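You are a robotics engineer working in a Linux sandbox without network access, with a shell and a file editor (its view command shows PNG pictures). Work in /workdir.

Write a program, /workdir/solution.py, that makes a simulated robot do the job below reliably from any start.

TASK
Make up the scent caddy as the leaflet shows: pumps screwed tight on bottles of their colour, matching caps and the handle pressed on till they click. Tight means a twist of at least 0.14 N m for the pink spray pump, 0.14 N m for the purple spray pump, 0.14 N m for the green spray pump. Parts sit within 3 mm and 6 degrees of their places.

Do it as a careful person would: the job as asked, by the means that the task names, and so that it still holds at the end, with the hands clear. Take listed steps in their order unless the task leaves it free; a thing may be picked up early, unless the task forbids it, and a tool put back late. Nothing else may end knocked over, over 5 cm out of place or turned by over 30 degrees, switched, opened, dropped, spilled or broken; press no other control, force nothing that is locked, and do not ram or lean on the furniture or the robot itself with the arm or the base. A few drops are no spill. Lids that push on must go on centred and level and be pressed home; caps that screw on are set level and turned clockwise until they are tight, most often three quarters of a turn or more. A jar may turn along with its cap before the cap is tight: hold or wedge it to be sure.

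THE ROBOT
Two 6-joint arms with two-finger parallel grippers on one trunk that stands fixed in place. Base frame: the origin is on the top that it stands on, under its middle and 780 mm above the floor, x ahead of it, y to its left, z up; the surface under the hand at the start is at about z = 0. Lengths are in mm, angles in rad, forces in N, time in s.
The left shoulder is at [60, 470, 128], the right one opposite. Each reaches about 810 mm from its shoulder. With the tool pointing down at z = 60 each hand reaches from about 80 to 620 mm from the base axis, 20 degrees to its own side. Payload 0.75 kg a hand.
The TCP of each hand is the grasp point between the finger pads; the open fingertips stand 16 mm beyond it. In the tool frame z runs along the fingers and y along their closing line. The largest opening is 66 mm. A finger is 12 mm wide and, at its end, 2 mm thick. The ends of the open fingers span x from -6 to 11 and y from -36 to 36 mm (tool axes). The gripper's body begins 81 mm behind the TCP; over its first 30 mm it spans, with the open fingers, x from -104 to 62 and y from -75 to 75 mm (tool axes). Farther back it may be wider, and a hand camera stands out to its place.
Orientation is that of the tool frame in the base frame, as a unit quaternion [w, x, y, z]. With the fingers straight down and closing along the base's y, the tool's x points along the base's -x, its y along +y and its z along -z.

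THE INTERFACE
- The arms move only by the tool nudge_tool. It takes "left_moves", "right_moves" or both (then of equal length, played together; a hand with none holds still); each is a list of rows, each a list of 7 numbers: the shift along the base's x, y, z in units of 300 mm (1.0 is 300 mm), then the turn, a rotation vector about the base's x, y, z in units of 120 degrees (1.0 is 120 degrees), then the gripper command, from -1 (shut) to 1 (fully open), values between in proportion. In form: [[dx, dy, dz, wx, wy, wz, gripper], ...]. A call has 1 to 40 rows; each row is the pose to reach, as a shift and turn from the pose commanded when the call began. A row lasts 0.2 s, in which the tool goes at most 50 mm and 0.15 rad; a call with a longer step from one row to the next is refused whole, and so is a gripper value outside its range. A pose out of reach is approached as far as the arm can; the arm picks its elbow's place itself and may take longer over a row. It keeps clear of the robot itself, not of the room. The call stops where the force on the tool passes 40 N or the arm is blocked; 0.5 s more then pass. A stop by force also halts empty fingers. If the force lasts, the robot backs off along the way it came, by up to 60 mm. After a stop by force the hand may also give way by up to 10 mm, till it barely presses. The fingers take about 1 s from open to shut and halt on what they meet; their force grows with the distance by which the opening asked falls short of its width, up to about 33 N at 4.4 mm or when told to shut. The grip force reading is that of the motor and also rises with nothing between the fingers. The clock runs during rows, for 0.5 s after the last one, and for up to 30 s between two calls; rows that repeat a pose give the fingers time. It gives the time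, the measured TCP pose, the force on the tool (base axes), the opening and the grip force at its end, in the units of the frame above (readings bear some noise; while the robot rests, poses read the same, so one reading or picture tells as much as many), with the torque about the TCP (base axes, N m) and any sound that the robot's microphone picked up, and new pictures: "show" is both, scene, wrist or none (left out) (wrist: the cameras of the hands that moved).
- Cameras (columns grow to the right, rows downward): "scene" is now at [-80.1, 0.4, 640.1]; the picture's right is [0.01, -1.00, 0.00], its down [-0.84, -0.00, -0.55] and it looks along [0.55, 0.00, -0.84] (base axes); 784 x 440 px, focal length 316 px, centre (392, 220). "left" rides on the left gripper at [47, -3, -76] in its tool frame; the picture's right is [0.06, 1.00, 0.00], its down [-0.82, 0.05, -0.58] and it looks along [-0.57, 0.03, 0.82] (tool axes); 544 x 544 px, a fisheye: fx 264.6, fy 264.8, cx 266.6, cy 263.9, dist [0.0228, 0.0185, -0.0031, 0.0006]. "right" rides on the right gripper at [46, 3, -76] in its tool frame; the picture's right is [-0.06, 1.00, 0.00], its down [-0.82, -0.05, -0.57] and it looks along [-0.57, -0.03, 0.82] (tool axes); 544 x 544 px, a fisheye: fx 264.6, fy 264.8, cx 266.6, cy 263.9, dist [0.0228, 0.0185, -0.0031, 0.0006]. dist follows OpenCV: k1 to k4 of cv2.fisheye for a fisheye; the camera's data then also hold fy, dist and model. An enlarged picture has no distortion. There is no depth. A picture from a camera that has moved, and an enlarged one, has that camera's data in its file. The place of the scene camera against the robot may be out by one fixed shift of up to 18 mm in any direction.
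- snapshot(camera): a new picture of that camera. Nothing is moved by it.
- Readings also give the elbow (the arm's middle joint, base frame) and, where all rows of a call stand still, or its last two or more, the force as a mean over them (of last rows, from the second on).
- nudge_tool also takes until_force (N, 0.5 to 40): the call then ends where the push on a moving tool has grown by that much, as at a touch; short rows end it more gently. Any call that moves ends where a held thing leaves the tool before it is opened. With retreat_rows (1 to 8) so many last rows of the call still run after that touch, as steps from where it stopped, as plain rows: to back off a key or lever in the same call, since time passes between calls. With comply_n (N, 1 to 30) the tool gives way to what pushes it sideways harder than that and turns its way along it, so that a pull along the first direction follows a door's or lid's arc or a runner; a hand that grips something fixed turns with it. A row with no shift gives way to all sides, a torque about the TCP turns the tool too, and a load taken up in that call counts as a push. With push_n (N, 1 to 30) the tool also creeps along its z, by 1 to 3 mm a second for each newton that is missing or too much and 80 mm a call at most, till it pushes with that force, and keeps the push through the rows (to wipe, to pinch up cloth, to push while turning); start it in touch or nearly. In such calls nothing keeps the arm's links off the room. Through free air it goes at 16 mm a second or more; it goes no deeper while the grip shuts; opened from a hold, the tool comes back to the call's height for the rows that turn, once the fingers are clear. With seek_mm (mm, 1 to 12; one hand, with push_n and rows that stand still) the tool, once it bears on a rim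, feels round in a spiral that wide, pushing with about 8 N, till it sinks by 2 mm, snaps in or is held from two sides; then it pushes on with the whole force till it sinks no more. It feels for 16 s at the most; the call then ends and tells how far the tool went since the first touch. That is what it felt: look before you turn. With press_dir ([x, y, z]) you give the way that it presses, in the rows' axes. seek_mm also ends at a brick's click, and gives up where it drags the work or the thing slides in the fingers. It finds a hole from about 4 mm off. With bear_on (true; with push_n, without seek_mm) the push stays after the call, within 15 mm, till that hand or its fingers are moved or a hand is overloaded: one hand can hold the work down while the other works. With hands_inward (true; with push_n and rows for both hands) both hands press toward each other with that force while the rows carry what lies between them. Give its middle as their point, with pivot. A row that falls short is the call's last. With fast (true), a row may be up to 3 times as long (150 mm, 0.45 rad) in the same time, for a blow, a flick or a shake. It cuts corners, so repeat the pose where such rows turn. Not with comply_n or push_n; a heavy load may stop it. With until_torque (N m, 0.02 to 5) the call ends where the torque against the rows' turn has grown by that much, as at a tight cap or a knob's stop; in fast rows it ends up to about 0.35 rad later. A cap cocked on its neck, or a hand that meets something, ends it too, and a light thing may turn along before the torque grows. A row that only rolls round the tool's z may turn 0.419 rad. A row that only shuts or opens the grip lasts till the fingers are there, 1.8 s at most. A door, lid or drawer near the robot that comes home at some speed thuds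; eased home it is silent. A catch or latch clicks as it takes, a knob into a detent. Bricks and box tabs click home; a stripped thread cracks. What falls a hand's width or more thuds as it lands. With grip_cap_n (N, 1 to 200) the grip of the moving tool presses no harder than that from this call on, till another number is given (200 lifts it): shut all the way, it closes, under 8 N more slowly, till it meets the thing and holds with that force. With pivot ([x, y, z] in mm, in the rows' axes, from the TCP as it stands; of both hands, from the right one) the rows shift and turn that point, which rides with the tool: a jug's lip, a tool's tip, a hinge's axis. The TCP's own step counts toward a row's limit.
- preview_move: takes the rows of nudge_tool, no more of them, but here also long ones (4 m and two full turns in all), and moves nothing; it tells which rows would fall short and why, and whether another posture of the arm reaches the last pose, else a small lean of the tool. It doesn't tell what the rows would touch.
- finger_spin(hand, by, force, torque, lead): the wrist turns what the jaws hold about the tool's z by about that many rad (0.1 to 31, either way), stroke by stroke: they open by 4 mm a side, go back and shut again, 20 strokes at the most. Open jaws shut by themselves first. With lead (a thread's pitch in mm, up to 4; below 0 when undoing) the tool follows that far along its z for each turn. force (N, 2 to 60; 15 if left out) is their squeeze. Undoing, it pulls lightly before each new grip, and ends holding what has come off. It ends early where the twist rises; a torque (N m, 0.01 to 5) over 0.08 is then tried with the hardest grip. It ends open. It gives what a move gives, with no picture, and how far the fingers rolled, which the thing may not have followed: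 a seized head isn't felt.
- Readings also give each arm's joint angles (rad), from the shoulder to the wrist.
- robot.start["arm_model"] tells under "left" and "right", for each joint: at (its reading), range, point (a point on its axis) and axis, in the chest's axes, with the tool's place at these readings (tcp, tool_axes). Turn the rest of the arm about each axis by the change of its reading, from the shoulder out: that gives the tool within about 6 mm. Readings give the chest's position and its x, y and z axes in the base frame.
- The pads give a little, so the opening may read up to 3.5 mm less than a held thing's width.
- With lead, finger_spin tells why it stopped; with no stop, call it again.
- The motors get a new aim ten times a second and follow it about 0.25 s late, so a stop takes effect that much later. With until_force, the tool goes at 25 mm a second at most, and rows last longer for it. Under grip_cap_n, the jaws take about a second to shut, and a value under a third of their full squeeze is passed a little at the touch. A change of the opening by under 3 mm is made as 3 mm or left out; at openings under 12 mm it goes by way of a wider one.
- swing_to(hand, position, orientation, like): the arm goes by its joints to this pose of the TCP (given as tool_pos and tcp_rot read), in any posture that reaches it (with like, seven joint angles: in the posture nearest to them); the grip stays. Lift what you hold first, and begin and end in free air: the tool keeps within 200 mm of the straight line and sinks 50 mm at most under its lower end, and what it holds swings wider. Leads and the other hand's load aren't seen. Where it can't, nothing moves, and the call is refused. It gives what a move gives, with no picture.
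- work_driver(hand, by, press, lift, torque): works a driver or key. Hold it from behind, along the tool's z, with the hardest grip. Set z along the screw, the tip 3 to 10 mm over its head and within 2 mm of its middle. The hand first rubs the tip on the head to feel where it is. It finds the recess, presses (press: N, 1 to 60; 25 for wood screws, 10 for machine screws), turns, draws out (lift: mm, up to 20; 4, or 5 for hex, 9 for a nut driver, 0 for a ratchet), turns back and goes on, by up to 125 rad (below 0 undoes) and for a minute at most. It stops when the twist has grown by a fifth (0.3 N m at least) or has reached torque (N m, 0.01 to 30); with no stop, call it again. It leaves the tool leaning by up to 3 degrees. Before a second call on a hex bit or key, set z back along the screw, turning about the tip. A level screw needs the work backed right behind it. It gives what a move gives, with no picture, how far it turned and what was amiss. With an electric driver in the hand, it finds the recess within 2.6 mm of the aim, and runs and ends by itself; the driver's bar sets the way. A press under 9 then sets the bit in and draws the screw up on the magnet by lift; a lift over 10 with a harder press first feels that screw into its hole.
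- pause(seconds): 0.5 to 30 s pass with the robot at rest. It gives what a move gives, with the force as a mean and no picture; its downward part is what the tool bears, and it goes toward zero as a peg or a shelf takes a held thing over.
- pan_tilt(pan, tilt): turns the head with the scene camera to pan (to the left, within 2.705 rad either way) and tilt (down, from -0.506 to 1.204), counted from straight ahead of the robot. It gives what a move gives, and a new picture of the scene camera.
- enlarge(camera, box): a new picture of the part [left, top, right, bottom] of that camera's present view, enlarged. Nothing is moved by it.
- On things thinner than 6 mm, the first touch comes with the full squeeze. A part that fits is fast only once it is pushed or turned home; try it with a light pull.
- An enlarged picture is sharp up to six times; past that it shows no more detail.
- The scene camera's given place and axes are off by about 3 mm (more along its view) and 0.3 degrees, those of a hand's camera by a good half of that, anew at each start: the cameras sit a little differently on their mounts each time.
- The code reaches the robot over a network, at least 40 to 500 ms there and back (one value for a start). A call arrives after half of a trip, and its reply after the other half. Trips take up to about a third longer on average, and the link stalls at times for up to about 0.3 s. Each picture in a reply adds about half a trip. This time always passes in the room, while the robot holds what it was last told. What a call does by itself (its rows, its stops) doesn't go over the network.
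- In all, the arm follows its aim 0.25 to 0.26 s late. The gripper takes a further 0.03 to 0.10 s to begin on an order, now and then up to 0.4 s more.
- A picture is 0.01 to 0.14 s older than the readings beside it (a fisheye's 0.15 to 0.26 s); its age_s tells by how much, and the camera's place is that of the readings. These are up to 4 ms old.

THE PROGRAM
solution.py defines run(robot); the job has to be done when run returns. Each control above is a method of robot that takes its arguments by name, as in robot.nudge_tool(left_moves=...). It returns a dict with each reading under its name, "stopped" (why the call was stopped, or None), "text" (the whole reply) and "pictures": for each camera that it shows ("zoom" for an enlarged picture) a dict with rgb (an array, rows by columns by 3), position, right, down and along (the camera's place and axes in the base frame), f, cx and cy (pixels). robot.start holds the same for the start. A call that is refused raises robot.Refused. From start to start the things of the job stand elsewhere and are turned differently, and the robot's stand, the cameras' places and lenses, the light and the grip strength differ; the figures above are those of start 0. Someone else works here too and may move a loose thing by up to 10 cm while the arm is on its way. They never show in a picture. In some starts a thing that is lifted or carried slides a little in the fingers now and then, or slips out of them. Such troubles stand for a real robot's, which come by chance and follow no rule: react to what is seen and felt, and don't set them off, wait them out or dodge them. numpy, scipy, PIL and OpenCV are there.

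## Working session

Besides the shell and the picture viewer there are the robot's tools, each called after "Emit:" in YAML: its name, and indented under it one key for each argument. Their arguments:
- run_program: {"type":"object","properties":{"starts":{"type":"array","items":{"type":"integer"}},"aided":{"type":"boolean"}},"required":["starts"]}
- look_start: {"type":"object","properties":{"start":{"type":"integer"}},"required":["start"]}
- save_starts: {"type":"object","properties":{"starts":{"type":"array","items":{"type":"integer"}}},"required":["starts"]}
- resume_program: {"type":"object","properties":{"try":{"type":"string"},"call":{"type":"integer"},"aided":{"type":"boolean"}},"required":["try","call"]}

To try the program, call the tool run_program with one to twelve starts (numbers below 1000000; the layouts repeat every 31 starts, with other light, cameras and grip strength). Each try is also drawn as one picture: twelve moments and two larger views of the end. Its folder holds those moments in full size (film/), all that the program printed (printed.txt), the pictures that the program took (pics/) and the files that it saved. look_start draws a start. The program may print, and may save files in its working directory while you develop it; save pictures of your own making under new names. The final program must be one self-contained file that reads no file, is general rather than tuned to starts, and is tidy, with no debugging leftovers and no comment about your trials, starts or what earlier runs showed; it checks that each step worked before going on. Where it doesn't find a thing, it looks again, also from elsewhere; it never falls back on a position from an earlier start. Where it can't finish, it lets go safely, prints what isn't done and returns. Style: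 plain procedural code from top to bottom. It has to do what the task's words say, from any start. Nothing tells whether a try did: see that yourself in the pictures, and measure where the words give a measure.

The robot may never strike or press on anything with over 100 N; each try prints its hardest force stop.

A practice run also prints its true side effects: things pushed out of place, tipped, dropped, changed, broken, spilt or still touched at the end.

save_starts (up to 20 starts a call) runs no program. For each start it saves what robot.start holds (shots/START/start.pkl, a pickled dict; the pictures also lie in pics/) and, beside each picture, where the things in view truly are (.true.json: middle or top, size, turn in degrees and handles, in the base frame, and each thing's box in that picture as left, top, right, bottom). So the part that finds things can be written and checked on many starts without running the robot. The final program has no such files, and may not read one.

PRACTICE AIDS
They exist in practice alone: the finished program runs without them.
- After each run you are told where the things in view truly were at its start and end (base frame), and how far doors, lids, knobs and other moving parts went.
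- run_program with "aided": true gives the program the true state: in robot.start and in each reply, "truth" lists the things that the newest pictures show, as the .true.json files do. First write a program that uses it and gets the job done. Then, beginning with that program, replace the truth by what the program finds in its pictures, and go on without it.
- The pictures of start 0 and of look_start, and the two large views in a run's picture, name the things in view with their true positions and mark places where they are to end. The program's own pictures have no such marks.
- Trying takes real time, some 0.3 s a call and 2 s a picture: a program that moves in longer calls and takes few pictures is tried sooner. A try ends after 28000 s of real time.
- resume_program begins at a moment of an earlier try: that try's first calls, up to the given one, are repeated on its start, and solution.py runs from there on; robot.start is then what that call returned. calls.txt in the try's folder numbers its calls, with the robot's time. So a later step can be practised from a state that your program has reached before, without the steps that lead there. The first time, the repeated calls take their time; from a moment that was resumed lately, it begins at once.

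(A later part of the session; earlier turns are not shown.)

Emit:
run_program:
  starts: [1009,994,1004,1011,1013,1015,1018,1021,1001,1010]
  aided: true

```text
start 1009: the program ran to its end; ended at 1364 s after 963 calls; force stops 0; side effects: none; picture: runs/028_start1009/film.png
truly, at the start (base frame, mm): pink scent bottle middle [305.0, 225.0, 57.0], turned -90.0 degrees; purple scent bottle middle [305.0, 150.0, 57.0], turned -90.0 degrees; green scent bottle middle [305.0, 300.0, 57.0], turned -90.0 degrees; pink spray pump middle [385.0, -327.0, 71.0], turned -90.0 degrees; purple spray pump middle [385.0, -265.0, 71.0], turned -90.0 degrees; green spray pump middle [385.0, -203.0, 71.0], turned -90.0 degrees; pink dust cap middle [236.0, -412.0, 12.0], turned 3.0 degrees; purple dust cap middle [358.0, -438.0, 13.0], turned 153.0 degrees; green dust cap middle [290.0, -203.0, 22.0], turned -90.0 degrees; grey carrying handle middle [420.0, 225.0, 84.0], turned -90.0 degrees; white bottle holder middle [335.0, -20.0, 31.0], turned -90.0 degrees; scent sprayer board middle [345.0, -20.0, 43.0], turned -90.0 degrees; leaflet middle [630.0, 150.0, 133.0], turned -90.0 degrees; bunch of keys middle [207.0, -444.0, 4.0], turned -90.0 degrees; left brass key middle [200.0, -468.0, 2.0], turned to -60.0 degrees (shut -60.0, open 60.0); right brass key middle [231.0, -481.0, 2.0], turned to -60.0 degrees (shut -60.0, open 60.0)
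truly, at the end (base frame, mm): pink scent bottle middle [335.0, 41.0, 61.0], turned -90.0 degrees; purple scent bottle middle [335.0, -21.0, 61.0], turned -90.0 degrees; green scent bottle middle [335.0, -83.0, 61.0], turned -90.0 degrees; pink spray pump middle [335.0, 41.0, 80.0], turned -105.0 degrees; purple spray pump middle [335.0, -21.0, 80.0], turned -101.0 degrees; green spray pump middle [335.0, -83.0, 80.0], turned -84.0 degrees; pink dust cap middle [335.0, 41.0, 125.0], turned -140.0 degrees; purple dust cap middle [335.0, -21.0, 125.0], turned -127.0 degrees; green dust cap middle [335.0, -83.0, 125.0], turned -54.0 degrees; grey carrying handle middle [335.0, -21.0, 114.0], turned -90.0 degrees; bunch of keys middle [207.0, -444.0, 4.0], turned -90.0 degrees; left brass key middle [200.0, -468.0, 2.0], turned to -60.0 degrees (shut -60.0, open 60.0); right brass key middle [231.0, -481.0, 2.0], turned to -60.0 degrees (shut -60.0, open 60.0); folded blue jersey middle [405.0, -648.0, 93.0], turned -91.0 degrees; folded brown cloth middle [427.0, -675.0, 119.0], its own corners [[293.0, -564.0, 117.0], [295.0, -570.0, 119.0], [299.0, -571.0, 121.0], [306.0, -567.0, 122.0]], 27% lying open; folded teal batik headscarf middle [429.0, -684.0, 126.0], its own corners [[308.0, -580.0, 125.0], [309.0, -586.0, 126.0], [314.0, -586.0, 128.0], [320.0, -583.0, 129.0]], 27% lying open
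truly, parts that move: left brass key turns from -60 (shut) to 60 (open) degrees: -60 at the start, -60 to -60 on the way, -60 at the end; right brass key turns from -60 (shut) to 60 (open) degrees: -60 at the start, -60 to -60 on the way, -60 at the end; heat dial turns from 0 (shut) to 270 (open) degrees: 0 at the start, 0 to 0 on the way, 0 at the end; spray trigger turns from 0 (shut) to 20 (open) degrees: -0 at the start, -0 to -0 on the way, -0 at the end

start 994: the program ran to its end; ended at 722 s after 508 calls; force stops 0; side effects: none; picture: runs/028_start994/film.png
truly, at the start (base frame, mm): pink scent bottle middle [305.0, 225.0, 57.0], turned -90.0 degrees; purple scent bottle middle [305.0, 150.0, 57.0], turned -90.0 degrees; green scent bottle middle [305.0, 300.0, 57.0], turned -90.0 degrees; pink spray pump middle [385.0, -327.0, 71.0], turned -90.0 degrees; purple spray pump middle [385.0, -265.0, 71.0], turned -90.0 degrees; green spray pump middle [385.0, -203.0, 71.0], turned -90.0 degrees; pink dust cap middle [257.0, -415.0, 12.0], turned 2.0 degrees; purple dust cap middle [290.0, -265.0, 22.0], turned -90.0 degrees; green dust cap middle [290.0, -203.0, 22.0], turned -90.0 degrees; grey carrying handle middle [420.0, 225.0, 84.0], turned -90.0 degrees; white bottle holder middle [335.0, -20.0, 31.0], turned -90.0 degrees; scent sprayer board middle [345.0, -20.0, 43.0], turned -90.0 degrees; bunch of keys middle [208.0, -444.0, 4.0], turned -90.0 degrees; spray head middle [624.0, -415.0, 111.0], turned 152.0 degrees; right brass key middle [231.0, -481.0, 2.0], turned to -60.0 degrees (shut -60.0, open 60.0); left brass key middle [200.0, -468.0, 2.0], turned to -60.0 degrees (shut -60.0, open 60.0)
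truly, at the end (base frame, mm): pink scent bottle middle [273.0, 148.0, 26.0], turned -108.0 degrees; purple scent bottle middle [336.0, -20.0, 61.0], turned -90.0 degrees; green scent bottle middle [336.0, -83.0, 61.0], turned -90.0 degrees; pink spray pump middle [255.0, 154.0, 26.0], turned -108.0 degrees; purple spray pump middle [386.0, -265.0, 71.0], turned -90.0 degrees; green spray pump middle [386.0, -203.0, 71.0], turned -90.0 degrees; pink dust cap middle [257.0, -415.0, 12.0], turned 2.0 degrees; purple dust cap middle [291.0, -265.0, 22.0], turned -90.0 degrees; green dust cap middle [291.0, -203.0, 22.0], turned -90.0 degrees; grey carrying handle middle [420.0, 225.0, 84.0], turned -90.0 degrees; bunch of keys middle [208.0, -444.0, 4.0], turned -90.0 degrees; left brass key middle [200.0, -468.0, 2.0], turned to -60.0 degrees (shut -60.0, open 60.0); right brass key middle [231.0, -481.0, 2.0], turned to -60.0 degrees (shut -60.0, open 60.0); folded blue jersey middle [405.0, -648.0, 93.0], turned -91.0 degrees; folded brown cloth middle [427.0, -675.0, 119.0], its own corners [[293.0, -564.0, 117.0], [295.0, -570.0, 119.0], [299.0, -571.0, 121.0], [306.0, -567.0, 122.0]], 27% lying open; folded teal batik headscarf middle [429.0, -684.0, 126.0], its own corners [[309.0, -580.0, 125.0], [310.0, -586.0, 126.0], [314.0, -586.0, 128.0], [320.0, -583.0, 129.0]], 27% lying open
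truly, parts that move: right brass key turns from -60 (shut) to 60 (open) degrees: -60 at the start, -60 to -60 on the way, -60 at the end; left brass key turns from -60 (shut) to 60 (open) degrees: -60 at the start, -60 to -60 on the way, -60 at the end; heat dial turns from 0 (shut) to 270 (open) degrees: 0 at the start, 0 to 0 on the way, 0 at the end; spray trigger turns from 0 (shut) to 20 (open) degrees: -0 at the start, -0 to -0 on the way, -0 at the end

start 1004: the program ran to its end; ended at 1313 s after 885 calls; force stops 0; side effects: none; picture: runs/028_start1004/film.png
truly, at the start (base frame, mm): pink scent bottle middle [305.0, 225.0, 57.0], turned -90.0 degrees; purple scent bottle middle [305.0, 150.0, 57.0], turned -90.0 degrees; green scent bottle middle [305.0, 300.0, 57.0], turned -90.0 degrees; pink spray pump middle [385.0, -327.0, 71.0], turned -90.0 degrees; purple spray pump middle [385.0, -265.0, 71.0], turned -90.0 degrees; green spray pump middle [385.0, -203.0, 71.0], turned -90.0 degrees; pink dust cap middle [276.0, -418.0, 12.0], turned -179.0 degrees; purple dust cap middle [345.0, -437.0, 13.0], turned -176.0 degrees; green dust cap middle [290.0, -203.0, 22.0], turned -90.0 degrees; grey carrying handle middle [420.0, 225.0, 84.0], turned -90.0 degrees; white bottle holder middle [335.0, -20.0, 31.0], turned -90.0 degrees; scent sprayer board middle [345.0, -20.0, 43.0], turned -90.0 degrees; leaflet middle [630.0, 150.0, 133.0], turned -90.0 degrees; bunch of keys middle [207.0, -444.0, 4.0], turned -90.0 degrees; spray head middle [624.0, -415.0, 111.0], turned 152.0 degrees; heat dial middle [674.0, -214.0, 101.0], turned to 0.0 degrees (shut 0.0, open 270.0)
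truly, at the end (base frame, mm): pink scent bottle middle [335.0, 42.0, 61.0], turned -91.0 degrees; purple scent bottle middle [335.0, -21.0, 61.0], turned -90.0 degrees; green scent bottle middle [336.0, -83.0, 61.0], turned -90.0 degrees; pink spray pump middle [335.0, 42.0, 80.0], turned -104.0 degrees; purple spray pump middle [335.0, -21.0, 80.0], turned -98.0 degrees; green spray pump middle [336.0, -83.0, 80.0], turned -102.0 degrees; pink dust cap middle [335.0, 42.0, 125.0], turned -54.0 degrees; purple dust cap middle [335.0, -21.0, 125.0], turned -28.0 degrees; green dust cap middle [336.0, -83.0, 125.0], turned -92.0 degrees; grey carrying handle middle [335.0, -21.0, 114.0], turned -90.0 degrees; bunch of keys middle [207.0, -444.0, 4.0], turned -90.0 degrees; left brass key middle [200.0, -468.0, 2.0], turned to -60.0 degrees (shut -60.0, open 60.0); right brass key middle [231.0, -481.0, 2.0], turned to -60.0 degrees (shut -60.0, open 60.0); folded blue jersey middle [405.0, -648.0, 93.0], turned -91.0 degrees; folded brown cloth middle [427.0, -675.0, 119.0], its own corners [[293.0, -564.0, 117.0], [295.0, -570.0, 119.0], [299.0, -571.0, 121.0], [306.0, -567.0, 122.0]], 27% lying open; folded teal batik headscarf middle [429.0, -684.0, 126.0], its own corners [[308.0, -580.0, 125.0], [309.0, -586.0, 126.0], [314.0, -586.0, 128.0], [320.0, -583.0, 129.0]], 27% lying open
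truly, parts that move: heat dial turns from 0 (shut) to 270 (open) degrees: 0 at the start, 0 to 0 on the way, 0 at the end; left brass key turns from -60 (shut) to 60 (open) degrees: -60 at the start, -60 to -60 on the way, -60 at the end; right brass key turns from -60 (shut) to 60 (open) degrees: -60 at the start, -60 to -60 on the way, -60 at the end; spray trigger turns from 0 (shut) to 20 (open) degrees: -0 at the start, -0 to -0 on the way, -0 at the end

start 1011: the program ran to its end; ended at 1253 s after 884 calls; force stops 0; side effects: none; picture: runs/028_start1011/film.png
truly, at the start (base frame, mm): pink scent bottle middle [305.0, 225.0, 57.0], turned -90.0 degrees; purple scent bottle middle [305.0, 150.0, 57.0], turned -90.0 degrees; green scent bottle middle [305.0, 300.0, 57.0], turned -90.0 degrees; pink spray pump middle [385.0, -327.0, 71.0], turned -90.0 degrees; purple spray pump middle [385.0, -265.0, 71.0], turned -90.0 degrees; green spray pump middle [385.0, -203.0, 71.0], turned -90.0 degrees; pink dust cap middle [220.0, -415.0, 12.0], turned -177.0 degrees; purple dust cap middle [292.0, -418.0, 13.0], turned -48.0 degrees; green dust cap middle [290.0, -203.0, 22.0], turned -90.0 degrees; grey carrying handle middle [420.0, 225.0, 84.0], turned -90.0 degrees; white bottle holder middle [335.0, -20.0, 31.0], turned -90.0 degrees; scent sprayer board middle [345.0, -20.0, 43.0], turned -90.0 degrees; spray head middle [624.0, -415.0, 111.0], turned 152.0 degrees; bunch of keys middle [207.0, -444.0, 4.0], turned -90.0 degrees; leaflet middle [630.0, 150.0, 133.0], turned -90.0 degrees; heat dial middle [674.0, -214.0, 101.0], turned to 0.0 degrees (shut 0.0, open 270.0)
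truly, at the end (base frame, mm): pink scent bottle middle [335.0, 41.0, 61.0], turned -90.0 degrees; purple scent bottle middle [335.0, -21.0, 61.0], turned -90.0 degrees; green scent bottle middle [334.0, -83.0, 61.0], turned -91.0 degrees; pink spray pump middle [335.0, 41.0, 80.0], turned -102.0 degrees; purple spray pump middle [335.0, -21.0, 80.0], turned -92.0 degrees; green spray pump middle [334.0, -83.0, 80.0], turned -115.0 degrees; pink dust cap middle [335.0, 41.0, 125.0], turned -4.0 degrees; purple dust cap middle [335.0, -21.0, 125.0], turned 118.0 degrees; green dust cap middle [334.0, -83.0, 125.0], turned -79.0 degrees; grey carrying handle middle [334.0, -21.0, 114.0], turned -90.0 degrees; bunch of keys middle [209.0, -444.0, 4.0], turned -89.0 degrees; right brass key middle [243.0, -470.0, 2.0], turned to -0.2 degrees (shut -60.0, open 60.0); left brass key middle [202.0, -470.0, 2.0], turned to -59.7 degrees (shut -60.0, open 60.0); folded blue jersey middle [405.0, -648.0, 93.0], turned -91.0 degrees; folded brown cloth middle [427.0, -675.0, 119.0], its own corners [[293.0, -564.0, 117.0], [295.0, -570.0, 119.0], [299.0, -571.0, 121.0], [306.0, -567.0, 122.0]], 27% lying open; folded teal batik headscarf middle [429.0, -684.0, 126.0], its own corners [[308.0, -580.0, 125.0], [309.0, -586.0, 126.0], [314.0, -586.0, 128.0], [320.0, -583.0, 129.0]], 27% lying open
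truly, parts that move: heat dial turns from 0 (shut) to 270 (open) degrees: 0 at the start, 0 to 0 on the way, 0 at the end; right brass key turns from -60 (shut) to 60 (open) degrees: -60 at the start, -60 to -0.2 on the way, -0.2 at the end; left brass key turns from -60 (shut) to 60 (open) degrees: -60 at the start, -60 to -59.7 on the way, -59.7 at the end; spray trigger turns from 0 (shut) to 20 (open) degrees: -0 at the start, -0 to -0 on the way, -0 at the end

start 1013: the program ran to its end; ended at 1313 s after 927 calls; force stops 0; side effects: none; picture: runs/028_start1013/film.png
truly, at the start (base frame, mm): pink scent bottle middle [305.0, 275.0, 57.0], turned -90.0 degrees; purple scent bottle middle [305.0, 200.0, 57.0], turned -90.0 degrees; green scent bottle middle [305.0, 350.0, 57.0], turned -90.0 degrees; pink spray pump middle [385.0, -277.0, 71.0], turned -90.0 degrees; purple spray pump middle [385.0, -215.0, 71.0], turned -90.0 degrees; green spray pump middle [385.0, -153.0, 71.0], turned -90.0 degrees; pink dust cap middle [290.0, -277.0, 22.0], turned -90.0 degrees; purple dust cap middle [285.0, -367.0, 12.0], turned -180.0 degrees; green dust cap middle [290.0, -153.0, 22.0], turned -90.0 degrees; grey carrying handle middle [420.0, 275.0, 84.0], turned -90.0 degrees; white bottle holder middle [335.0, 30.0, 31.0], turned -90.0 degrees; scent sprayer board middle [345.0, 30.0, 43.0], turned -90.0 degrees; leaflet middle [630.0, 200.0, 133.0], turned -90.0 degrees; bunch of keys middle [207.0, -394.0, 4.0], turned -90.0 degrees; left brass key middle [200.0, -418.0, 2.0], turned to -60.0 degrees (shut -60.0, open 60.0); right brass key middle [231.0, -431.0, 2.0], turned to -60.0 degrees (shut -60.0, open 60.0)
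truly, at the end (base frame, mm): pink scent bottle middle [335.0, 93.0, 61.0], turned -91.0 degrees; purple scent bottle middle [334.0, 31.0, 61.0], turned -90.0 degrees; green scent bottle middle [335.0, -31.0, 61.0], turned -90.0 degrees; pink spray pump middle [335.0, 93.0, 80.0], turned -113.0 degrees; purple spray pump middle [334.0, 31.0, 80.0], turned -101.0 degrees; green spray pump middle [335.0, -31.0, 80.0], turned -46.0 degrees; pink dust cap middle [335.0, 93.0, 125.0], turned 35.0 degrees; purple dust cap middle [334.0, 31.0, 125.0], turned 79.0 degrees; green dust cap middle [335.0, -31.0, 125.0], turned -13.0 degrees; grey carrying handle middle [335.0, 31.0, 114.0], turned -90.0 degrees; bunch of keys middle [207.0, -394.0, 4.0], turned -90.0 degrees; left brass key middle [200.0, -418.0, 2.0], turned to -60.0 degrees (shut -60.0, open 60.0); right brass key middle [231.0, -431.0, 2.0], turned to -60.0 degrees (shut -60.0, open 60.0); folded blue jersey middle [405.0, -598.0, 93.0], turned -91.0 degrees; folded brown cloth middle [427.0, -625.0, 119.0], its own corners [[293.0, -514.0, 117.0], [295.0, -520.0, 119.0], [299.0, -521.0, 121.0], [306.0, -517.0, 122.0]], 27% lying open; folded teal batik headscarf middle [429.0, -634.0, 126.0], its own corners [[308.0, -530.0, 125.0], [309.0, -536.0, 126.0], [314.0, -536.0, 128.0], [320.0, -533.0, 129.0]], 27% lying open
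truly, parts that move: left brass key turns from -60 (shut) to 60 (open) degrees: -60 at the start, -60 to -60 on the way, -60 at the end; right brass key turns from -60 (shut) to 60 (open) degrees: -60 at the start, -60 to -60 on the way, -60 at the end; spray trigger turns from 0 (shut) to 20 (open) degrees: -0 at the start, -0 to -0 on the way, -0 at the end; heat dial turns from 0 (shut) to 270 (open) degrees: 0 at the start, 0 to 0 on the way, 0 at the end

start 1015: the program ran to its end; ended at 1554 s after 919 calls; force stops 0; side effects: none; picture: runs/028_start1015/film.png
truly, at the start (base frame, mm): pink scent bottle middle [305.0, 225.0, 57.0], turned -90.0 degrees; purple scent bottle middle [305.0, 150.0, 57.0], turned -90.0 degrees; green scent bottle middle [305.0, 300.0, 57.0], turned -90.0 degrees; pink spray pump middle [385.0, -327.0, 71.0], turned -90.0 degrees; purple spray pump middle [385.0, -265.0, 71.0], turned -90.0 degrees; green spray pump middle [385.0, -203.0, 71.0], turned -90.0 degrees; pink dust cap middle [290.0, -327.0, 22.0], turned -90.0 degrees; purple dust cap middle [343.0, -417.0, 12.0], turned 5.0 degrees; green dust cap middle [290.0, -203.0, 22.0], turned -90.0 degrees; grey carrying handle middle [420.0, 225.0, 84.0], turned -90.0 degrees; white bottle holder middle [335.0, -20.0, 31.0], turned -90.0 degrees; scent sprayer board middle [345.0, -20.0, 43.0], turned -90.0 degrees; spray head middle [624.0, -415.0, 111.0], turned 152.0 degrees; heat dial middle [674.0, -214.0, 101.0], turned to 0.0 degrees (shut 0.0, open 270.0); leaflet middle [630.0, 150.0, 133.0], turned -90.0 degrees; bunch of keys middle [207.0, -444.0, 4.0], turned -90.0 degrees
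truly, at the end (base frame, mm): pink scent bottle middle [335.0, 42.0, 61.0], turned -90.0 degrees; purple scent bottle middle [335.0, -21.0, 61.0], turned -90.0 degrees; green scent bottle middle [336.0, -83.0, 61.0], turned -90.0 degrees; pink spray pump middle [335.0, 42.0, 80.0], turned -104.0 degrees; purple spray pump middle [335.0, -21.0, 80.0], turned -97.0 degrees; green spray pump middle [336.0, -83.0, 80.0], turned -103.0 degrees; pink dust cap middle [335.0, 42.0, 125.0], turned 5.0 degrees; purple dust cap middle [335.0, -21.0, 125.0], turned -170.0 degrees; green dust cap middle [336.0, -83.0, 125.0], turned -78.0 degrees; grey carrying handle middle [335.0, -21.0, 114.0], turned -90.0 degrees; bunch of keys middle [207.0, -444.0, 4.0], turned -90.0 degrees; left brass key middle [200.0, -468.0, 2.0], turned to -60.0 degrees (shut -60.0, open 60.0); right brass key middle [231.0, -481.0, 2.0], turned to -60.0 degrees (shut -60.0, open 60.0); folded blue jersey middle [405.0, -648.0, 93.0], turned -91.0 degrees; folded brown cloth middle [427.0, -675.0, 119.0], its own corners [[293.0, -564.0, 117.0], [295.0, -570.0, 119.0], [299.0, -571.0, 121.0], [306.0, -567.0, 122.0]], 27% lying open; folded teal batik headscarf middle [429.0, -684.0, 126.0], its own corners [[308.0, -580.0, 125.0], [309.0, -586.0, 126.0], [314.0, -586.0, 128.0], [320.0, -583.0, 129.0]], 27% lying open
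truly, parts that move: heat dial turns from 0 (shut) to 270 (open) degrees: 0 at the start, 0 to 0 on the way, 0 at the end; left brass key turns from -60 (shut) to 60 (open) degrees: -60 at the start, -60 to -60 on the way, -60 at the end; right brass key turns from -60 (shut) to 60 (open) degrees: -60 at the start, -60 to -60 on the way, -60 at the end; spray trigger turns from 0 (shut) to 20 (open) degrees: -0 at the start, -0 to -0 on the way, -0 at the end

start 1018: the program ran to its end; ended at 1492 s after 840 calls; force stops 0; side effects: none; picture: runs/028_start1018/film.png
truly, at the start (base frame, mm): pink scent bottle middle [305.0, 225.0, 57.0], turned -90.0 degrees; purple scent bottle middle [305.0, 150.0, 57.0], turned -90.0 degrees; green scent bottle middle [305.0, 300.0, 57.0], turned -90.0 degrees; pink spray pump middle [385.0, -327.0, 71.0], turned -90.0 degrees; purple spray pump middle [385.0, -265.0, 71.0], turned -90.0 degrees; green spray pump middle [385.0, -203.0, 71.0], turned -90.0 degrees; pink dust cap middle [241.0, -418.0, 12.0], turned 12.0 degrees; purple dust cap middle [290.0, -265.0, 22.0], turned -90.0 degrees; green dust cap middle [290.0, -203.0, 22.0], turned -90.0 degrees; grey carrying handle middle [420.0, 225.0, 84.0], turned -90.0 degrees; white bottle holder middle [335.0, -20.0, 31.0], turned -90.0 degrees; scent sprayer board middle [345.0, -20.0, 43.0], turned -90.0 degrees; spray head middle [624.0, -415.0, 111.0], turned 152.0 degrees; leaflet middle [630.0, 150.0, 133.0], turned -90.0 degrees; bunch of keys middle [207.0, -444.0, 4.0], turned -90.0 degrees; heat dial middle [674.0, -214.0, 101.0], turned to 0.0 degrees (shut 0.0, open 270.0)
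truly, at the end (base frame, mm): pink scent bottle middle [335.0, 42.0, 61.0], turned -90.0 degrees; purple scent bottle middle [335.0, -21.0, 61.0], turned -90.0 degrees; green scent bottle middle [335.0, -82.0, 61.0], turned -90.0 degrees; pink spray pump middle [335.0, 42.0, 80.0], turned -107.0 degrees; purple spray pump middle [335.0, -21.0, 80.0], turned -98.0 degrees; green spray pump middle [335.0, -82.0, 80.0], turned -103.0 degrees; pink dust cap middle [335.0, 42.0, 125.0], turned -97.0 degrees; purple dust cap middle [335.0, -21.0, 125.0], turned -3.0 degrees; green dust cap middle [335.0, -82.0, 125.0], turned -75.0 degrees; grey carrying handle middle [335.0, -21.0, 114.0], turned -90.0 degrees; bunch of keys middle [207.0, -444.0, 4.0], turned -90.0 degrees; left brass key middle [200.0, -468.0, 2.0], turned to -60.0 degrees (shut -60.0, open 60.0); right brass key middle [231.0, -481.0, 2.0], turned to -60.0 degrees (shut -60.0, open 60.0); folded blue jersey middle [405.0, -648.0, 93.0], turned -91.0 degrees; folded brown cloth middle [427.0, -675.0, 119.0], its own corners [[293.0, -564.0, 117.0], [295.0, -570.0, 119.0], [299.0, -571.0, 121.0], [306.0, -567.0, 122.0]], 27% lying open; folded teal batik headscarf middle [429.0, -684.0, 126.0], its own corners [[308.0, -580.0, 125.0], [309.0, -586.0, 126.0], [314.0, -586.0, 128.0], [320.0, -583.0, 129.0]], 27% lying open
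truly, parts that move: heat dial turns from 0 (shut) to 270 (open) degrees: 0 at the start, 0 to 0 on the way, 0 at the end; left brass key turns from -60 (shut) to 60 (open) degrees: -60 at the start, -60 to -60 on the way, -60 at the end; right brass key turns from -60 (shut) to 60 (open) degrees: -60 at the start, -60 to -60 on the way, -60 at the end; spray trigger turns from 0 (shut) to 20 (open) degrees: -0 at the start, -0 to -0 on the way, -0 at the end

start 1021: the program ran to its end; ended at 1373 s after 840 calls; force stops 0; side effects: none; picture: runs/028_start1021/film.png
truly, at the start (base frame, mm): pink scent bottle middle [305.0, 225.0, 57.0], turned -90.0 degrees; purple scent bottle middle [305.0, 150.0, 57.0], turned -90.0 degrees; green scent bottle middle [305.0, 300.0, 57.0], turned -90.0 degrees; pink spray pump middle [385.0, -327.0, 71.0], turned -90.0 degrees; purple spray pump middle [385.0, -265.0, 71.0], turned -90.0 degrees; green spray pump middle [385.0, -203.0, 71.0], turned -90.0 degrees; pink dust cap middle [290.0, -327.0, 22.0], turned -90.0 degrees; purple dust cap middle [288.0, -412.0, 12.0], turned -2.0 degrees; green dust cap middle [290.0, -203.0, 22.0], turned -90.0 degrees; grey carrying handle middle [420.0, 225.0, 84.0], turned -90.0 degrees; white bottle holder middle [335.0, -20.0, 31.0], turned -90.0 degrees; scent sprayer board middle [345.0, -20.0, 43.0], turned -90.0 degrees; leaflet middle [630.0, 150.0, 133.0], turned -90.0 degrees; bunch of keys middle [208.0, -444.0, 4.0], turned -90.0 degrees; spray head middle [624.0, -415.0, 111.0], turned 152.0 degrees; right brass key middle [231.0, -481.0, 2.0], turned to -60.0 degrees (shut -60.0, open 60.0)
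truly, at the end (base frame, mm): pink scent bottle middle [336.0, 42.0, 61.0], turned -90.0 degrees; purple scent bottle middle [336.0, -21.0, 61.0], turned -90.0 degrees; green scent bottle middle [336.0, -83.0, 61.0], turned -90.0 degrees; pink spray pump middle [336.0, 42.0, 80.0], turned -107.0 degrees; purple spray pump middle [336.0, -21.0, 80.0], turned -98.0 degrees; green spray pump middle [336.0, -83.0, 80.0], turned -117.0 degrees; pink dust cap middle [336.0, 42.0, 125.0], turned 67.0 degrees; purple dust cap middle [336.0, -21.0, 125.0], turned -145.0 degrees; green dust cap middle [336.0, -83.0, 125.0], turned -60.0 degrees; grey carrying handle middle [335.0, -21.0, 114.0], turned -90.0 degrees; bunch of keys middle [208.0, -444.0, 4.0], turned -90.0 degrees; left brass key middle [200.0, -468.0, 2.0], turned to -60.0 degrees (shut -60.0, open 60.0); right brass key middle [231.0, -481.0, 2.0], turned to -60.0 degrees (shut -60.0, open 60.0); folded blue jersey middle [405.0, -648.0, 93.0], turned -91.0 degrees; folded brown cloth middle [427.0, -675.0, 119.0], its own corners [[293.0, -564.0, 117.0], [295.0, -570.0, 119.0], [299.0, -571.0, 121.0], [306.0, -567.0, 122.0]], 27% lying open; folded teal batik headscarf middle [429.0, -684.0, 126.0], its own corners [[309.0, -580.0, 125.0], [310.0, -586.0, 126.0], [314.0, -586.0, 128.0], [320.0, -583.0, 129.0]], 27% lying open
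truly, parts that move: right brass key turns from -60 (shut) to 60 (open) degrees: -60 at the start, -60 to -60 on the way, -60 at the end; left brass key turns from -60 (shut) to 60 (open) degrees: -60 at the start, -60 to -60 on the way, -60 at the end; heat dial turns from 0 (shut) to 270 (open) degrees: 0 at the start, 0 to 0 on the way, 0 at the end; spray trigger turns from 0 (shut) to 20 (open) degrees: -0 at the start, -0 to -0 on the way, -0 at the end

start 1001: the program ran to its end; ended at 1466 s after 901 calls; force stops 0; side effects: none; picture: runs/028_start1001/film.png
truly, at the start (base frame, mm): pink scent bottle middle [305.0, 275.0, 57.0], turned -90.0 degrees; purple scent bottle middle [305.0, 200.0, 57.0], turned -90.0 degrees; green scent bottle middle [305.0, 350.0, 57.0], turned -90.0 degrees; pink spray pump middle [385.0, -277.0, 71.0], turned -90.0 degrees; purple spray pump middle [385.0, -215.0, 71.0], turned -90.0 degrees; green spray pump middle [385.0, -153.0, 71.0], turned -90.0 degrees; pink dust cap middle [348.0, -338.0, 22.0], turned 138.0 degrees; purple dust cap middle [293.0, -368.0, 13.0], turned -67.0 degrees; green dust cap middle [290.0, -153.0, 22.0], turned -90.0 degrees; grey carrying handle middle [420.0, 275.0, 84.0], turned -90.0 degrees; white bottle holder middle [335.0, 30.0, 31.0], turned -90.0 degrees; scent sprayer board middle [345.0, 30.0, 43.0], turned -90.0 degrees; bunch of keys middle [208.0, -394.0, 4.0], turned -90.0 degrees; leaflet middle [630.0, 200.0, 133.0], turned -90.0 degrees; left brass key middle [200.0, -418.0, 2.0], turned to -60.0 degrees (shut -60.0, open 60.0); right brass key middle [231.0, -431.0, 2.0], turned to -60.0 degrees (shut -60.0, open 60.0)
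truly, at the end (base frame, mm): pink scent bottle middle [335.0, 93.0, 61.0], turned -90.0 degrees; purple scent bottle middle [335.0, 31.0, 61.0], turned -90.0 degrees; green scent bottle middle [335.0, -32.0, 61.0], turned -90.0 degrees; pink spray pump middle [335.0, 93.0, 80.0], turned -12.0 degrees; purple spray pump middle [335.0, 31.0, 80.0], turned -106.0 degrees; green spray pump middle [335.0, -32.0, 80.0], turned -102.0 degrees; pink dust cap middle [335.0, 93.0, 125.0], turned -144.0 degrees; purple dust cap middle [335.0, 31.0, 125.0], turned 74.0 degrees; green dust cap middle [335.0, -32.0, 125.0], turned -11.0 degrees; grey carrying handle middle [335.0, 31.0, 114.0], turned -90.0 degrees; bunch of keys middle [208.0, -394.0, 4.0], turned -90.0 degrees; right brass key middle [231.0, -431.0, 2.0], turned to -60.0 degrees (shut -60.0, open 60.0); left brass key middle [200.0, -418.0, 2.0], turned to -60.0 degrees (shut -60.0, open 60.0); folded blue jersey middle [405.0, -598.0, 93.0], turned -91.0 degrees; folded brown cloth middle [427.0, -625.0, 119.0], its own corners [[293.0, -514.0, 117.0], [295.0, -520.0, 119.0], [299.0, -521.0, 121.0], [306.0, -517.0, 122.0]], 27% lying open; folded teal batik headscarf middle [429.0, -634.0, 126.0], its own corners [[309.0, -530.0, 125.0], [310.0, -536.0, 126.0], [314.0, -536.0, 128.0], [320.0, -533.0, 129.0]], 27% lying open
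truly, parts that move: left brass key turns from -60 (shut) to 60 (open) degrees: -60 at the start, -60 to -60 on the way, -60 at the end; right brass key turns from -60 (shut) to 60 (open) degrees: -60 at the start, -60 to -60 on the way, -60 at the end; spray trigger turns from 0 (shut) to 20 (open) degrees: -0 at the start, -0 to -0 on the way, -0 at the end; heat dial turns from 0 (shut) to 270 (open) degrees: 0 at the start, 0 to 0 on the way, 0 at the end

start 1010: the program ran to its end; ended at 1449 s after 876 calls; force stops 0; side effects: none; picture: runs/028_start1010/film.png
truly, at the start (base frame, mm): pink scent bottle middle [305.0, 225.0, 57.0], turned -90.0 degrees; purple scent bottle middle [305.0, 150.0, 57.0], turned -90.0 degrees; green scent bottle middle [305.0, 300.0, 57.0], turned -90.0 degrees; pink spray pump middle [385.0, -327.0, 71.0], turned -90.0 degrees; purple spray pump middle [385.0, -265.0, 71.0], turned -90.0 degrees; green spray pump middle [385.0, -203.0, 71.0], turned -90.0 degrees; pink dust cap middle [241.0, -388.0, 22.0], turned -1.0 degrees; purple dust cap middle [307.0, -418.0, 13.0], turned -43.0 degrees; green dust cap middle [290.0, -203.0, 22.0], turned -90.0 degrees; grey carrying handle middle [420.0, 225.0, 84.0], turned -90.0 degrees; white bottle holder middle [335.0, -20.0, 31.0], turned -90.0 degrees; scent sprayer board middle [345.0, -20.0, 43.0], turned -90.0 degrees; leaflet middle [630.0, 150.0, 133.0], turned -90.0 degrees; bunch of keys middle [207.0, -444.0, 4.0], turned -90.0 degrees; left brass key middle [200.0, -468.0, 2.0], turned to -60.0 degrees (shut -60.0, open 60.0); spray head middle [624.0, -415.0, 111.0], turned 152.0 degrees
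truly, at the end (base frame, mm): pink scent bottle middle [335.0, 41.0, 61.0], turned -91.0 degrees; purple scent bottle middle [335.0, -21.0, 61.0], turned -90.0 degrees; green scent bottle middle [335.0, -83.0, 61.0], turned -91.0 degrees; pink spray pump middle [335.0, 41.0, 80.0], turned -104.0 degrees; purple spray pump middle [335.0, -21.0, 80.0], turned -101.0 degrees; green spray pump middle [335.0, -83.0, 80.0], turned -120.0 degrees; pink dust cap middle [335.0, 41.0, 125.0], turned 162.0 degrees; purple dust cap middle [335.0, -21.0, 125.0], turned 123.0 degrees; green dust cap middle [335.0, -83.0, 125.0], turned -71.0 degrees; grey carrying handle middle [335.0, -21.0, 114.0], turned -90.0 degrees; bunch of keys middle [207.0, -444.0, 4.0], turned -90.0 degrees; left brass key middle [200.0, -468.0, 2.0], turned to -60.0 degrees (shut -60.0, open 60.0); right brass key middle [231.0, -481.0, 2.0], turned to -60.0 degrees (shut -60.0, open 60.0); folded blue jersey middle [405.0, -648.0, 93.0], turned -91.0 degrees; folded brown cloth middle [427.0, -675.0, 119.0], its own corners [[293.0, -564.0, 117.0], [295.0, -570.0, 119.0], [299.0, -571.0, 121.0], [306.0, -567.0, 122.0]], 27% lying open; folded teal batik headscarf middle [429.0, -684.0, 126.0], its own corners [[308.0, -580.0, 125.0], [309.0, -586.0, 126.0], [314.0, -586.0, 128.0], [320.0, -583.0, 129.0]], 27% lying open
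truly, parts that move: left brass key turns from -60 (shut) to 60 (open) degrees: -60 at the start, -60 to -60 on the way, -60 at the end; right brass key turns from -60 (shut) to 60 (open) degrees: -60 at the start, -60 to -60 on the way, -60 at the end; heat dial turns from 0 (shut) to 270 (open) degrees: 0 at the start, 0 to 0 on the way, 0 at the end; spray trigger turns from 0 (shut) to 20 (open) degrees: -0 at the start, -0 to -0 on the way, -0 at the end
```

```bash
cd /workdir; dev/sm 028
```

```text
== 028_start1001
[901] PRINT The caddy is made up.
takes 10 puts 10 retries 5 twist [0.24, 0.34, 0.25] snapF [20, 16, 17, 18] other [] final 0.93 calls [901]
== 028_start1004
[885] PRINT The caddy is made up.
takes 11 puts 11 retries 3 twist [0.28, 0.38, 0.39] snapF [14, 23, 23, 9] other [] final 0.89 calls [885]
== 028_start1009
[963] PRINT The caddy is made up.
takes 11 puts 11 retries 11 twist [0.23, 0.25, 0.24] snapF [17, 20, 12, 18] other [] final 0.83 calls [963]
== 028_start1010
[876] PRINT The caddy is made up.
takes 10 puts 10 retries 4 twist [0.23, 0.24, 0.37] snapF [22, 16, 16, 15] other [] final 0.75 calls [876]
== 028_start1011
[884] PRINT The caddy is made up.
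takes 11 puts 11 retries 1 twist [0.26, 0.23, 0.24] snapF [20, 17, 17, 12] other [] final 0.6 calls [884]
== 028_start1013
[927] PRINT The caddy is made up.
takes 11 puts 11 retries 9 twist [0.27, 0.33, 0.31] snapF [16, 16, 16, 9] other [] final 0.83 calls [927]
== 028_start1015
[919] PRINT The caddy is made up.
takes 11 puts 11 retries 3 twist [0.24, 0.26, 0.35] snapF [12, 17, 14, 17] other [] final 0.91 calls [919]
== 028_start1018
[840] PRINT The caddy is made up.
takes 11 puts 11 retries 3 twist [0.33, 0.27, 0.4] snapF [11, 9, 10, 18] other [] final 0.67 calls [840]
== 028_start1021
[840] PRINT The caddy is made up.
takes 11 puts 11 retries 0 twist [0.26, 0.3, 0.25] snapF [13, 21, 19, 6] other [] final 0.5 calls [840]
== 028_start994
[145] > put_back right
[151] < take pink pump False t=208 cpu=2
[164] > put_back right
[170] < take pink pump False t=237 cpu=2
[396] < turn_till_tight left False t=566 cpu=1
[398] UNSEEN ['pink bottle']
[403] UNSEEN ['pink bottle']
[408] UNSEEN ['pink bottle']
[415] UNSEEN ['pink bottle', 'pink pump']
[440] < turn_till_tight left False t=626 cpu=0
[442] UNSEEN ['pink bottle']
[447] UNSEEN ['pink bottle']
[452] UNSEEN ['pink bottle']
[459] UNSEEN ['pink bottle', 'pink pump']
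[485] < turn_till_tight left False t=687 cpu=0
[487] UNSEEN ['pink bottle']
[492] UNSEEN ['pink bottle']
[497] UNSEEN ['pink bottle']
[504] UNSEEN ['pink bottle', 'pink pump']
[504] PRINT Stopped: the pink pump did not get tight
[508] PRINT Not done: pink bottle, pink pump, purple pump, green pump, pink cap, purple cap, green cap, handle
takes 6 puts 4 retries 1 twist [-0.01, -0.01, -0.01] snapF [] other [] final 0.14 calls [508]
```

```bash
cd /workdir && dev/lc 028_start994 140 152 150 | grep -v "miss rise"; echo ...; dev/lc 028_start994 161 165 150 | grep -v "miss rise"; echo ...; dev/lc 028_start994 178 222 135 | grep "TRUTH\|place\|slip\|<\|>  *[a-z]" | sed 's/head:\[[^]]*\]//; s/right:\[[^]]*\]//'
```

```text
[140] t=195 nudge_tool right [ -1.3 2.8 -20. -0.1 0. -0.4] -> [ 387.5 -325.7 124.9] F [ 1.1 -0.2 2.6] w 49.1
[141] fit 0 right:[-0.3 -0.1 -0.1 0.1 0. 0.1] pink pump:[ 0.2 0.3 -0. 0. 0. 0.1] board=0.96/250 pink pump=0.76/117
[141] TRUTH pink pump [385.0, -327.0, 71.0] yaw -90.0 tilt 0
[142] t=197 nudge_tool right [ -1.3 0.7 -20.7 -0.5 0.3 0.5] -> [ 385.5 -324.7 105. ] F [ 0.6 -0.8 3.5] w 49.1
[143] fit 0 right:[ 0.2 -0.1 0.2 0. 0. -0.1] pink pump:[-0. -0.1 0.1 0. 0.1 0.3] board=0.97/241 pink pump=0.67/126
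[144] t=198 nudge_tool right [0. 0. 0. 0. 0. 0.] {'grip_cap_n': 200} -> [ 386. -324.8 103.7] F [ 0.2 -1.1 2.3] w 40.0
[145] t=200 nudge_tool right [0. 0. 0. 0. 0. 0.] {'grip_cap_n': 200} -> [ 386. -324.8 103.7] F [-0.7 -1.3 3.7] w 40.0
[145] > put_back right
[146] t=201 nudge_tool right [-0.1 -0.2 0.1 0. -0. -0. ] -> [ 386. -324.8 103.7] F [1.4 0.2 2.2] w 40.0
[147] t=204 nudge_tool right [ 2.1 -1.1 -0.1 -0.3 -0.6 -0.3] -> [ 385.9 -324.7 103.6] F [-1.7 -0.9 2.5] w 40.0
[148] t=205 nudge_tool right [0. 0. 0. 0. 0. 0.] -> [ 386.4 -325.5 103.3] F [-1.6 -1.4 1.5] w 49.1
[149] t=208 nudge_tool right [ 2.3 -0.4 68. 0.1 -1.2 -0.6] -> [ 385. -327.2 160.5] F [-0.3 -0.2 -4.3] w 49.1
[151] fit 0 right:[ 0.2 0.2 -0.2 -0. -0. -0. ] pink pump:[ 0.5 -0.4 -0.2 -0.6 -0.9 -0.8] head:[-0.2 0.3 0.3 0. -0. -0. ] board=0.78/625 pink pump=0.80
[151] < put_back right t=208 cpu=1
[151] < take pink pump False t=208 cpu=2
[151] > survey
[152] t=213 nudge_tool right [-157.7 -69.8 156.4 -14.8 24.7 -83.9] -> [ 227.8 -399. 320.6] F [-0.8 -1.9 -3.7] w 49.1
...
[161] t=226 nudge_tool right [ -0.2 2.5 -20.7 -0.5 -0.1 2.1] -> [ 387.5 -323.4 105. ] F [ 1.5 -0.2 3.8] w 49.1
[162] fit 0 right:[ 0. 0. 0.2 0. -0. 0. ] pink pump:[-0.2 0.1 0.2 0. -0. 0.1] board=0.94/241 pink pump=0.65/127
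[162] TRUTH pink pump [385.0, -327.0, 71.0] yaw -90.0 tilt 0
[163] t=228 nudge_tool right [0. 0. 0. 0. 0. 0.] {'grip_cap_n': 200} -> [ 385.5 -322.5 104.1] F [-0.4 -1. 3.6] w 40.0
[164] t=229 nudge_tool right [0. 0. 0. 0. 0. 0.] {'grip_cap_n': 200} -> [ 385.5 -322.5 104.1] F [-1.2 -0.1 3. ] w 40.0
[164] > put_back right
[165] t=231 nudge_tool right [-0.1 -0.2 0.1 0. -0. -0. ] -> [ 385.5 -322.5 104.1] F [-1.2 -0.8 3.2] w 40.0
...
[179] TRUTH pink pump [385.0, -327.0, 71.0] yaw -90.0 tilt 0
[188] fit 0  slip:[ 0.2 0.9 -0.5 0.6 -1.6 -0.7] board=0.88/238 pink pump=0.77/151
[188] TRUTH pink pump [385.0, -328.0, 155.0] yaw -89.0 tilt 2
[188] < take pink pump True t=266 cpu=2
[188] > put right pink bottle
[191] fit 0  slip:[ 0.3 0.2 0. 0.2 -0.1 -0.4]  board=0.84/674 pink pum
[191] TRUTH pink pump [338.0, 41.0, 208.0] yaw -115.0 tilt 1
[194] fit 0  slip:[ 0.2 -0.2 0.1 -0.1 -0.1 0.2]  board=0.83/656 pink pum
[194] TRUTH pink pump [335.0, 44.0, 188.0] yaw -115.0 tilt 0
[197] fit 0  slip:[-0.2 0. 0.4 -0. 0.4 0.2]  board=0.83/640 pink pump=0.
[197] TRUTH pink pump [334.0, 45.0, 167.0] yaw -115.0 tilt 0
[200] fit 0  slip:[ 0.1 0.1 -0.2 0. -0. 0.1]  board=0.83/647 pink pump=0.
[200] TRUTH pink pump [335.0, 44.0, 148.0] yaw -115.0 tilt 0
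[203] fit 0  slip:[-0.1 0.1 0.2 -0.1 0.2 0.1]  board=0.84/661 pink pum
[203] TRUTH pink pump [338.0, 43.0, 123.0] yaw -115.0 tilt 1
[206] fit 0  slip:[ 0.4 0. -0.7 0.1 -0.4 0. ]  board=0.87/636 pink pump
[206] TRUTH pink pump [336.0, 43.0, 96.0] yaw -115.0 tilt 1
[209] fit 0  slip:[-0.1 0. 0.3 -0.3 0. 0.4]  board=0.88/636 pink pump=0.7
[209] TRUTH pink pump [335.0, 47.0, 94.0] yaw -115.0 tilt 0
[212] fit 0  slip:[-0.7 -0. 0. 0.1 3.3 -0. ]  board=0.86/629 pink pump
[212] TRUTH pink pump [337.0, 46.0, 94.0] yaw -113.0 tilt 3
[217] fit 0  slip:[-0.5 -0. 0.3 0.5 0.6 -0.5]  board=0.88/650 pink pum
[217] TRUTH pink pump [337.0, 44.0, 204.0] yaw -98.0 tilt 1
[220] fit 0  slip:[ 0.2 -0. -0.4 -0.1 -0.1 0.1]  board=0.88/643 pink pum
[220] TRUTH pink pump [335.0, 43.0, 190.0] yaw -98.0 tilt 0
```

```bash
cd /workdir && dev/lc 028_start994 200 275 150 | grep "TRUTH\|place\|miss\|<\|> [a-z]" | sed 's/head:\[[^]]*\]//; s/right:\[[^]]*\]//; s/TRUTH //' | awk '{printf "%s%s", $0, (/miss/||/</ ? "\n" : " ")}' | cut -c1-170;  dev/lc 028_start994 275 398 150 | grep "twist\|w 2[0-9]" | sed 's/nudge_tool left//; s/{[^}]*}//' | grep twist | awk '{printf "%s%s/%s/%s ", $1,$3,$5,$7}'; echo; dev/lc 028_start994 374 398 150
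```

```text
[200] pink pump [335.0, 44.0, 148.0] yaw -115.0 tilt 0 [200] miss rise 60 beside 1.3 above 60.1 Fz 1.9
[203] pink pump [338.0, 43.0, 123.0] yaw -115.0 tilt 1 [203] miss rise 36 beside 3.1 above 34.2 Fz 2.5
[206] pink pump [336.0, 43.0, 96.0] yaw -115.0 tilt 1 [206] miss rise 15 beside 1.0 above 8.1 Fz 3.4
[209] pink pump [335.0, 47.0, 94.0] yaw -115.0 tilt 0 [209] miss rise 4 beside 3.7 above 5.4 Fz 7.3
[212] pink pump [337.0, 46.0, 94.0] yaw -113.0 tilt 3 [212] miss rise -2 beside 4.4 above 5.2 Fz 13.2
[217] pink pump [337.0, 44.0, 204.0] yaw -98.0 tilt 1 [220] pink pump [335.0, 43.0, 190.0] yaw -98.0 tilt 0 [220] miss rise 100 beside 0.8 above 102.4 Fz 2.2
[223] pink pump [335.0, 42.0, 170.0] yaw -98.0 tilt 0 [223] miss rise 81 beside 0.9 above 81.6 Fz 3.2
[226] pink pump [337.0, 43.0, 142.0] yaw -98.0 tilt 1 [226] miss rise 60 beside 2.0 above 53.5 Fz 2.8
[229] pink pump [335.0, 45.0, 125.0] yaw -98.0 tilt 0 [229] miss rise 36 beside 1.7 above 37.0 Fz 2.8
[232] pink pump [335.0, 44.0, 95.0] yaw -98.0 tilt 1 [232] miss rise 15 beside 1.8 above 6.5 Fz 2.4
[235] pink pump [336.0, 42.0, 89.0] yaw -98.0 tilt 1 [235] miss rise 4 beside 1.6 above 0.7 Fz 1.5
[238] pink pump [337.0, 44.0, 89.0] yaw -98.0 tilt 1 [238] miss rise -2 beside 2.8 above 0.7 Fz 4.8
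[238] miss rise 0 beside 2.8 above 0.7 Fz 4.8
[243] pink pump [337.0, 43.0, 89.0] yaw -98.0 tilt 0 [243] < put right pink bottle True t=319 cpu=10
[243] place pink pump [ 2.1 -0.1 0.1] lean 1.4 heading -15.0 True [243] > screw_tight pink pump [251] miss rise 30 beside 1.9 above 29.5 Fz 2.4
[254] miss rise 14 beside 1.5 above 12.4 Fz 2.7
[257] miss rise 0 beside 0.9 above -3.0 Fz 1.3
[257] > turn_till_tight left 
[283]0.097/-2.66/122.6 [292]0.102/2.69/120.5 [302]0.081/-2.65/120.5 [311]0.100/2.68/118.4 [321]0.089/-2.66/120.1 [331]0.110/0.04/124.0 [339]0.096/0.25/128.1 [347]0.091/0.38/131.4 [355]0.118/0.52/134.6 [363]0.122/0.67/137.5 [371]0.085/0.80/143.8 [378]0.076/2.70/151.6 [392]0.072/-2.66/127.3 
[378] twist 0.076 q6 2.70 z 151.6
[379] t=539 nudge_tool left [0. 0. 0. 0. 0. 0.] -> [336.3 39.4 151.3] F [-6.3 8.4 -3.5] w 31.0
[380] t=541 nudge_tool left [ 0. 0. 0. 0.2 1.9 20. ] -> [337.3 36.6 149.7] F [ 4.2 -4.7 3.2] w 31.0
[381] t=542 nudge_tool left [0. 0. 0. 0. 0. 0.] -> [336.3 38. 149.7] F [-2.3 3.2 -1.6] w 42.0
[382] t=547 nudge_tool left [ -0. -0.4 -4. -0.7 -6.4 -67. ] -> [335.3 36.5 148. ] F [ 0.1 -1.8 0.8] w 42.0
[383] t=548 nudge_tool left [ 0. 0. -6. 0. 0. 0.] -> [336.1 35.3 144.8] F [ 1.1 -3.2 2.1] w 42.0
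[384] t=550 nudge_tool left [ 0. 0. -6. 0. 0. 0.] -> [335.1 36.2 135.7] F [ 3.1 -4.2 2.3] w 42.0
[385] t=551 nudge_tool left [ 0. 0. -6. 0. 0. 0.] -> [335.7 35.8 132.6] F [ 0.9 -1.5 3.2] w 42.0
[386] t=553 nudge_tool left [ 0. 0. -6. 0. 0. 0.] -> [335.8 35.7 127.6] F [ 1.1 -2.8 2.9] w 42.0
[387] t=554 nudge_tool left [ 0. 0. 0. -0.1 -0.5 -5.7] -> [335.9 36.4 127.3] F [-2.7 2.7 1.1] w 42.0
[392] twist 0.072 q6 -2.66 z 127.3
[393] t=562 nudge_tool left [0. 0. 0. 0. 0. 0.] {'grip_cap_n': 200} -> [335.4 37.2 125.6] F [-4. 6.1 -1.5] w 0.0
[394] t=563 nudge_tool left [0. 0. 0. 0. 0. 0.] -> [335.2 37.6 125.6] F [-4.6 5. -0.1] w 31.0
[395] t=565 nudge_tool left [ 0. 0. 0. 0.2 1.8 19.3] -> [335.4 35.9 124.4] F [-0.1 -2.4 1.7] w 31.0
[396] t=566 nudge_tool left [0. 0. 0. 0. 0. 0.] -> [335.3 36. 124.4] F [-0.8 1.8 -0.8] w 42.0
[396] < turn_till_tight left False t=566 cpu=1
[398] fit 0 left:[-1.2 1.7 -0.3 -0.1 -0.1 -0.2] pink bottle:[ 0.7 -0.3 -0.5 -0.4 1.1 -0.8] head:[-1.7 -0.1 1.2 -0. 0. -0. ] board=0.79/855 pink bottle
[398] fit 1 left:[-1.2 1.7 -0.3 -0.1 -0.1 -0.2] pink bottle:[ 1.7 -7.6 2.4 11.6 6. 9.1] head:[-2.5 1.5 3.9 -0.1 0.1 -0.1] board=0.82/811 pink bottle=0
[398] UNSEEN ['pink bottle']
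[398] TRUTH pink bottle [273.0, 148.0, 26.0] yaw -108.0 tilt 90
```

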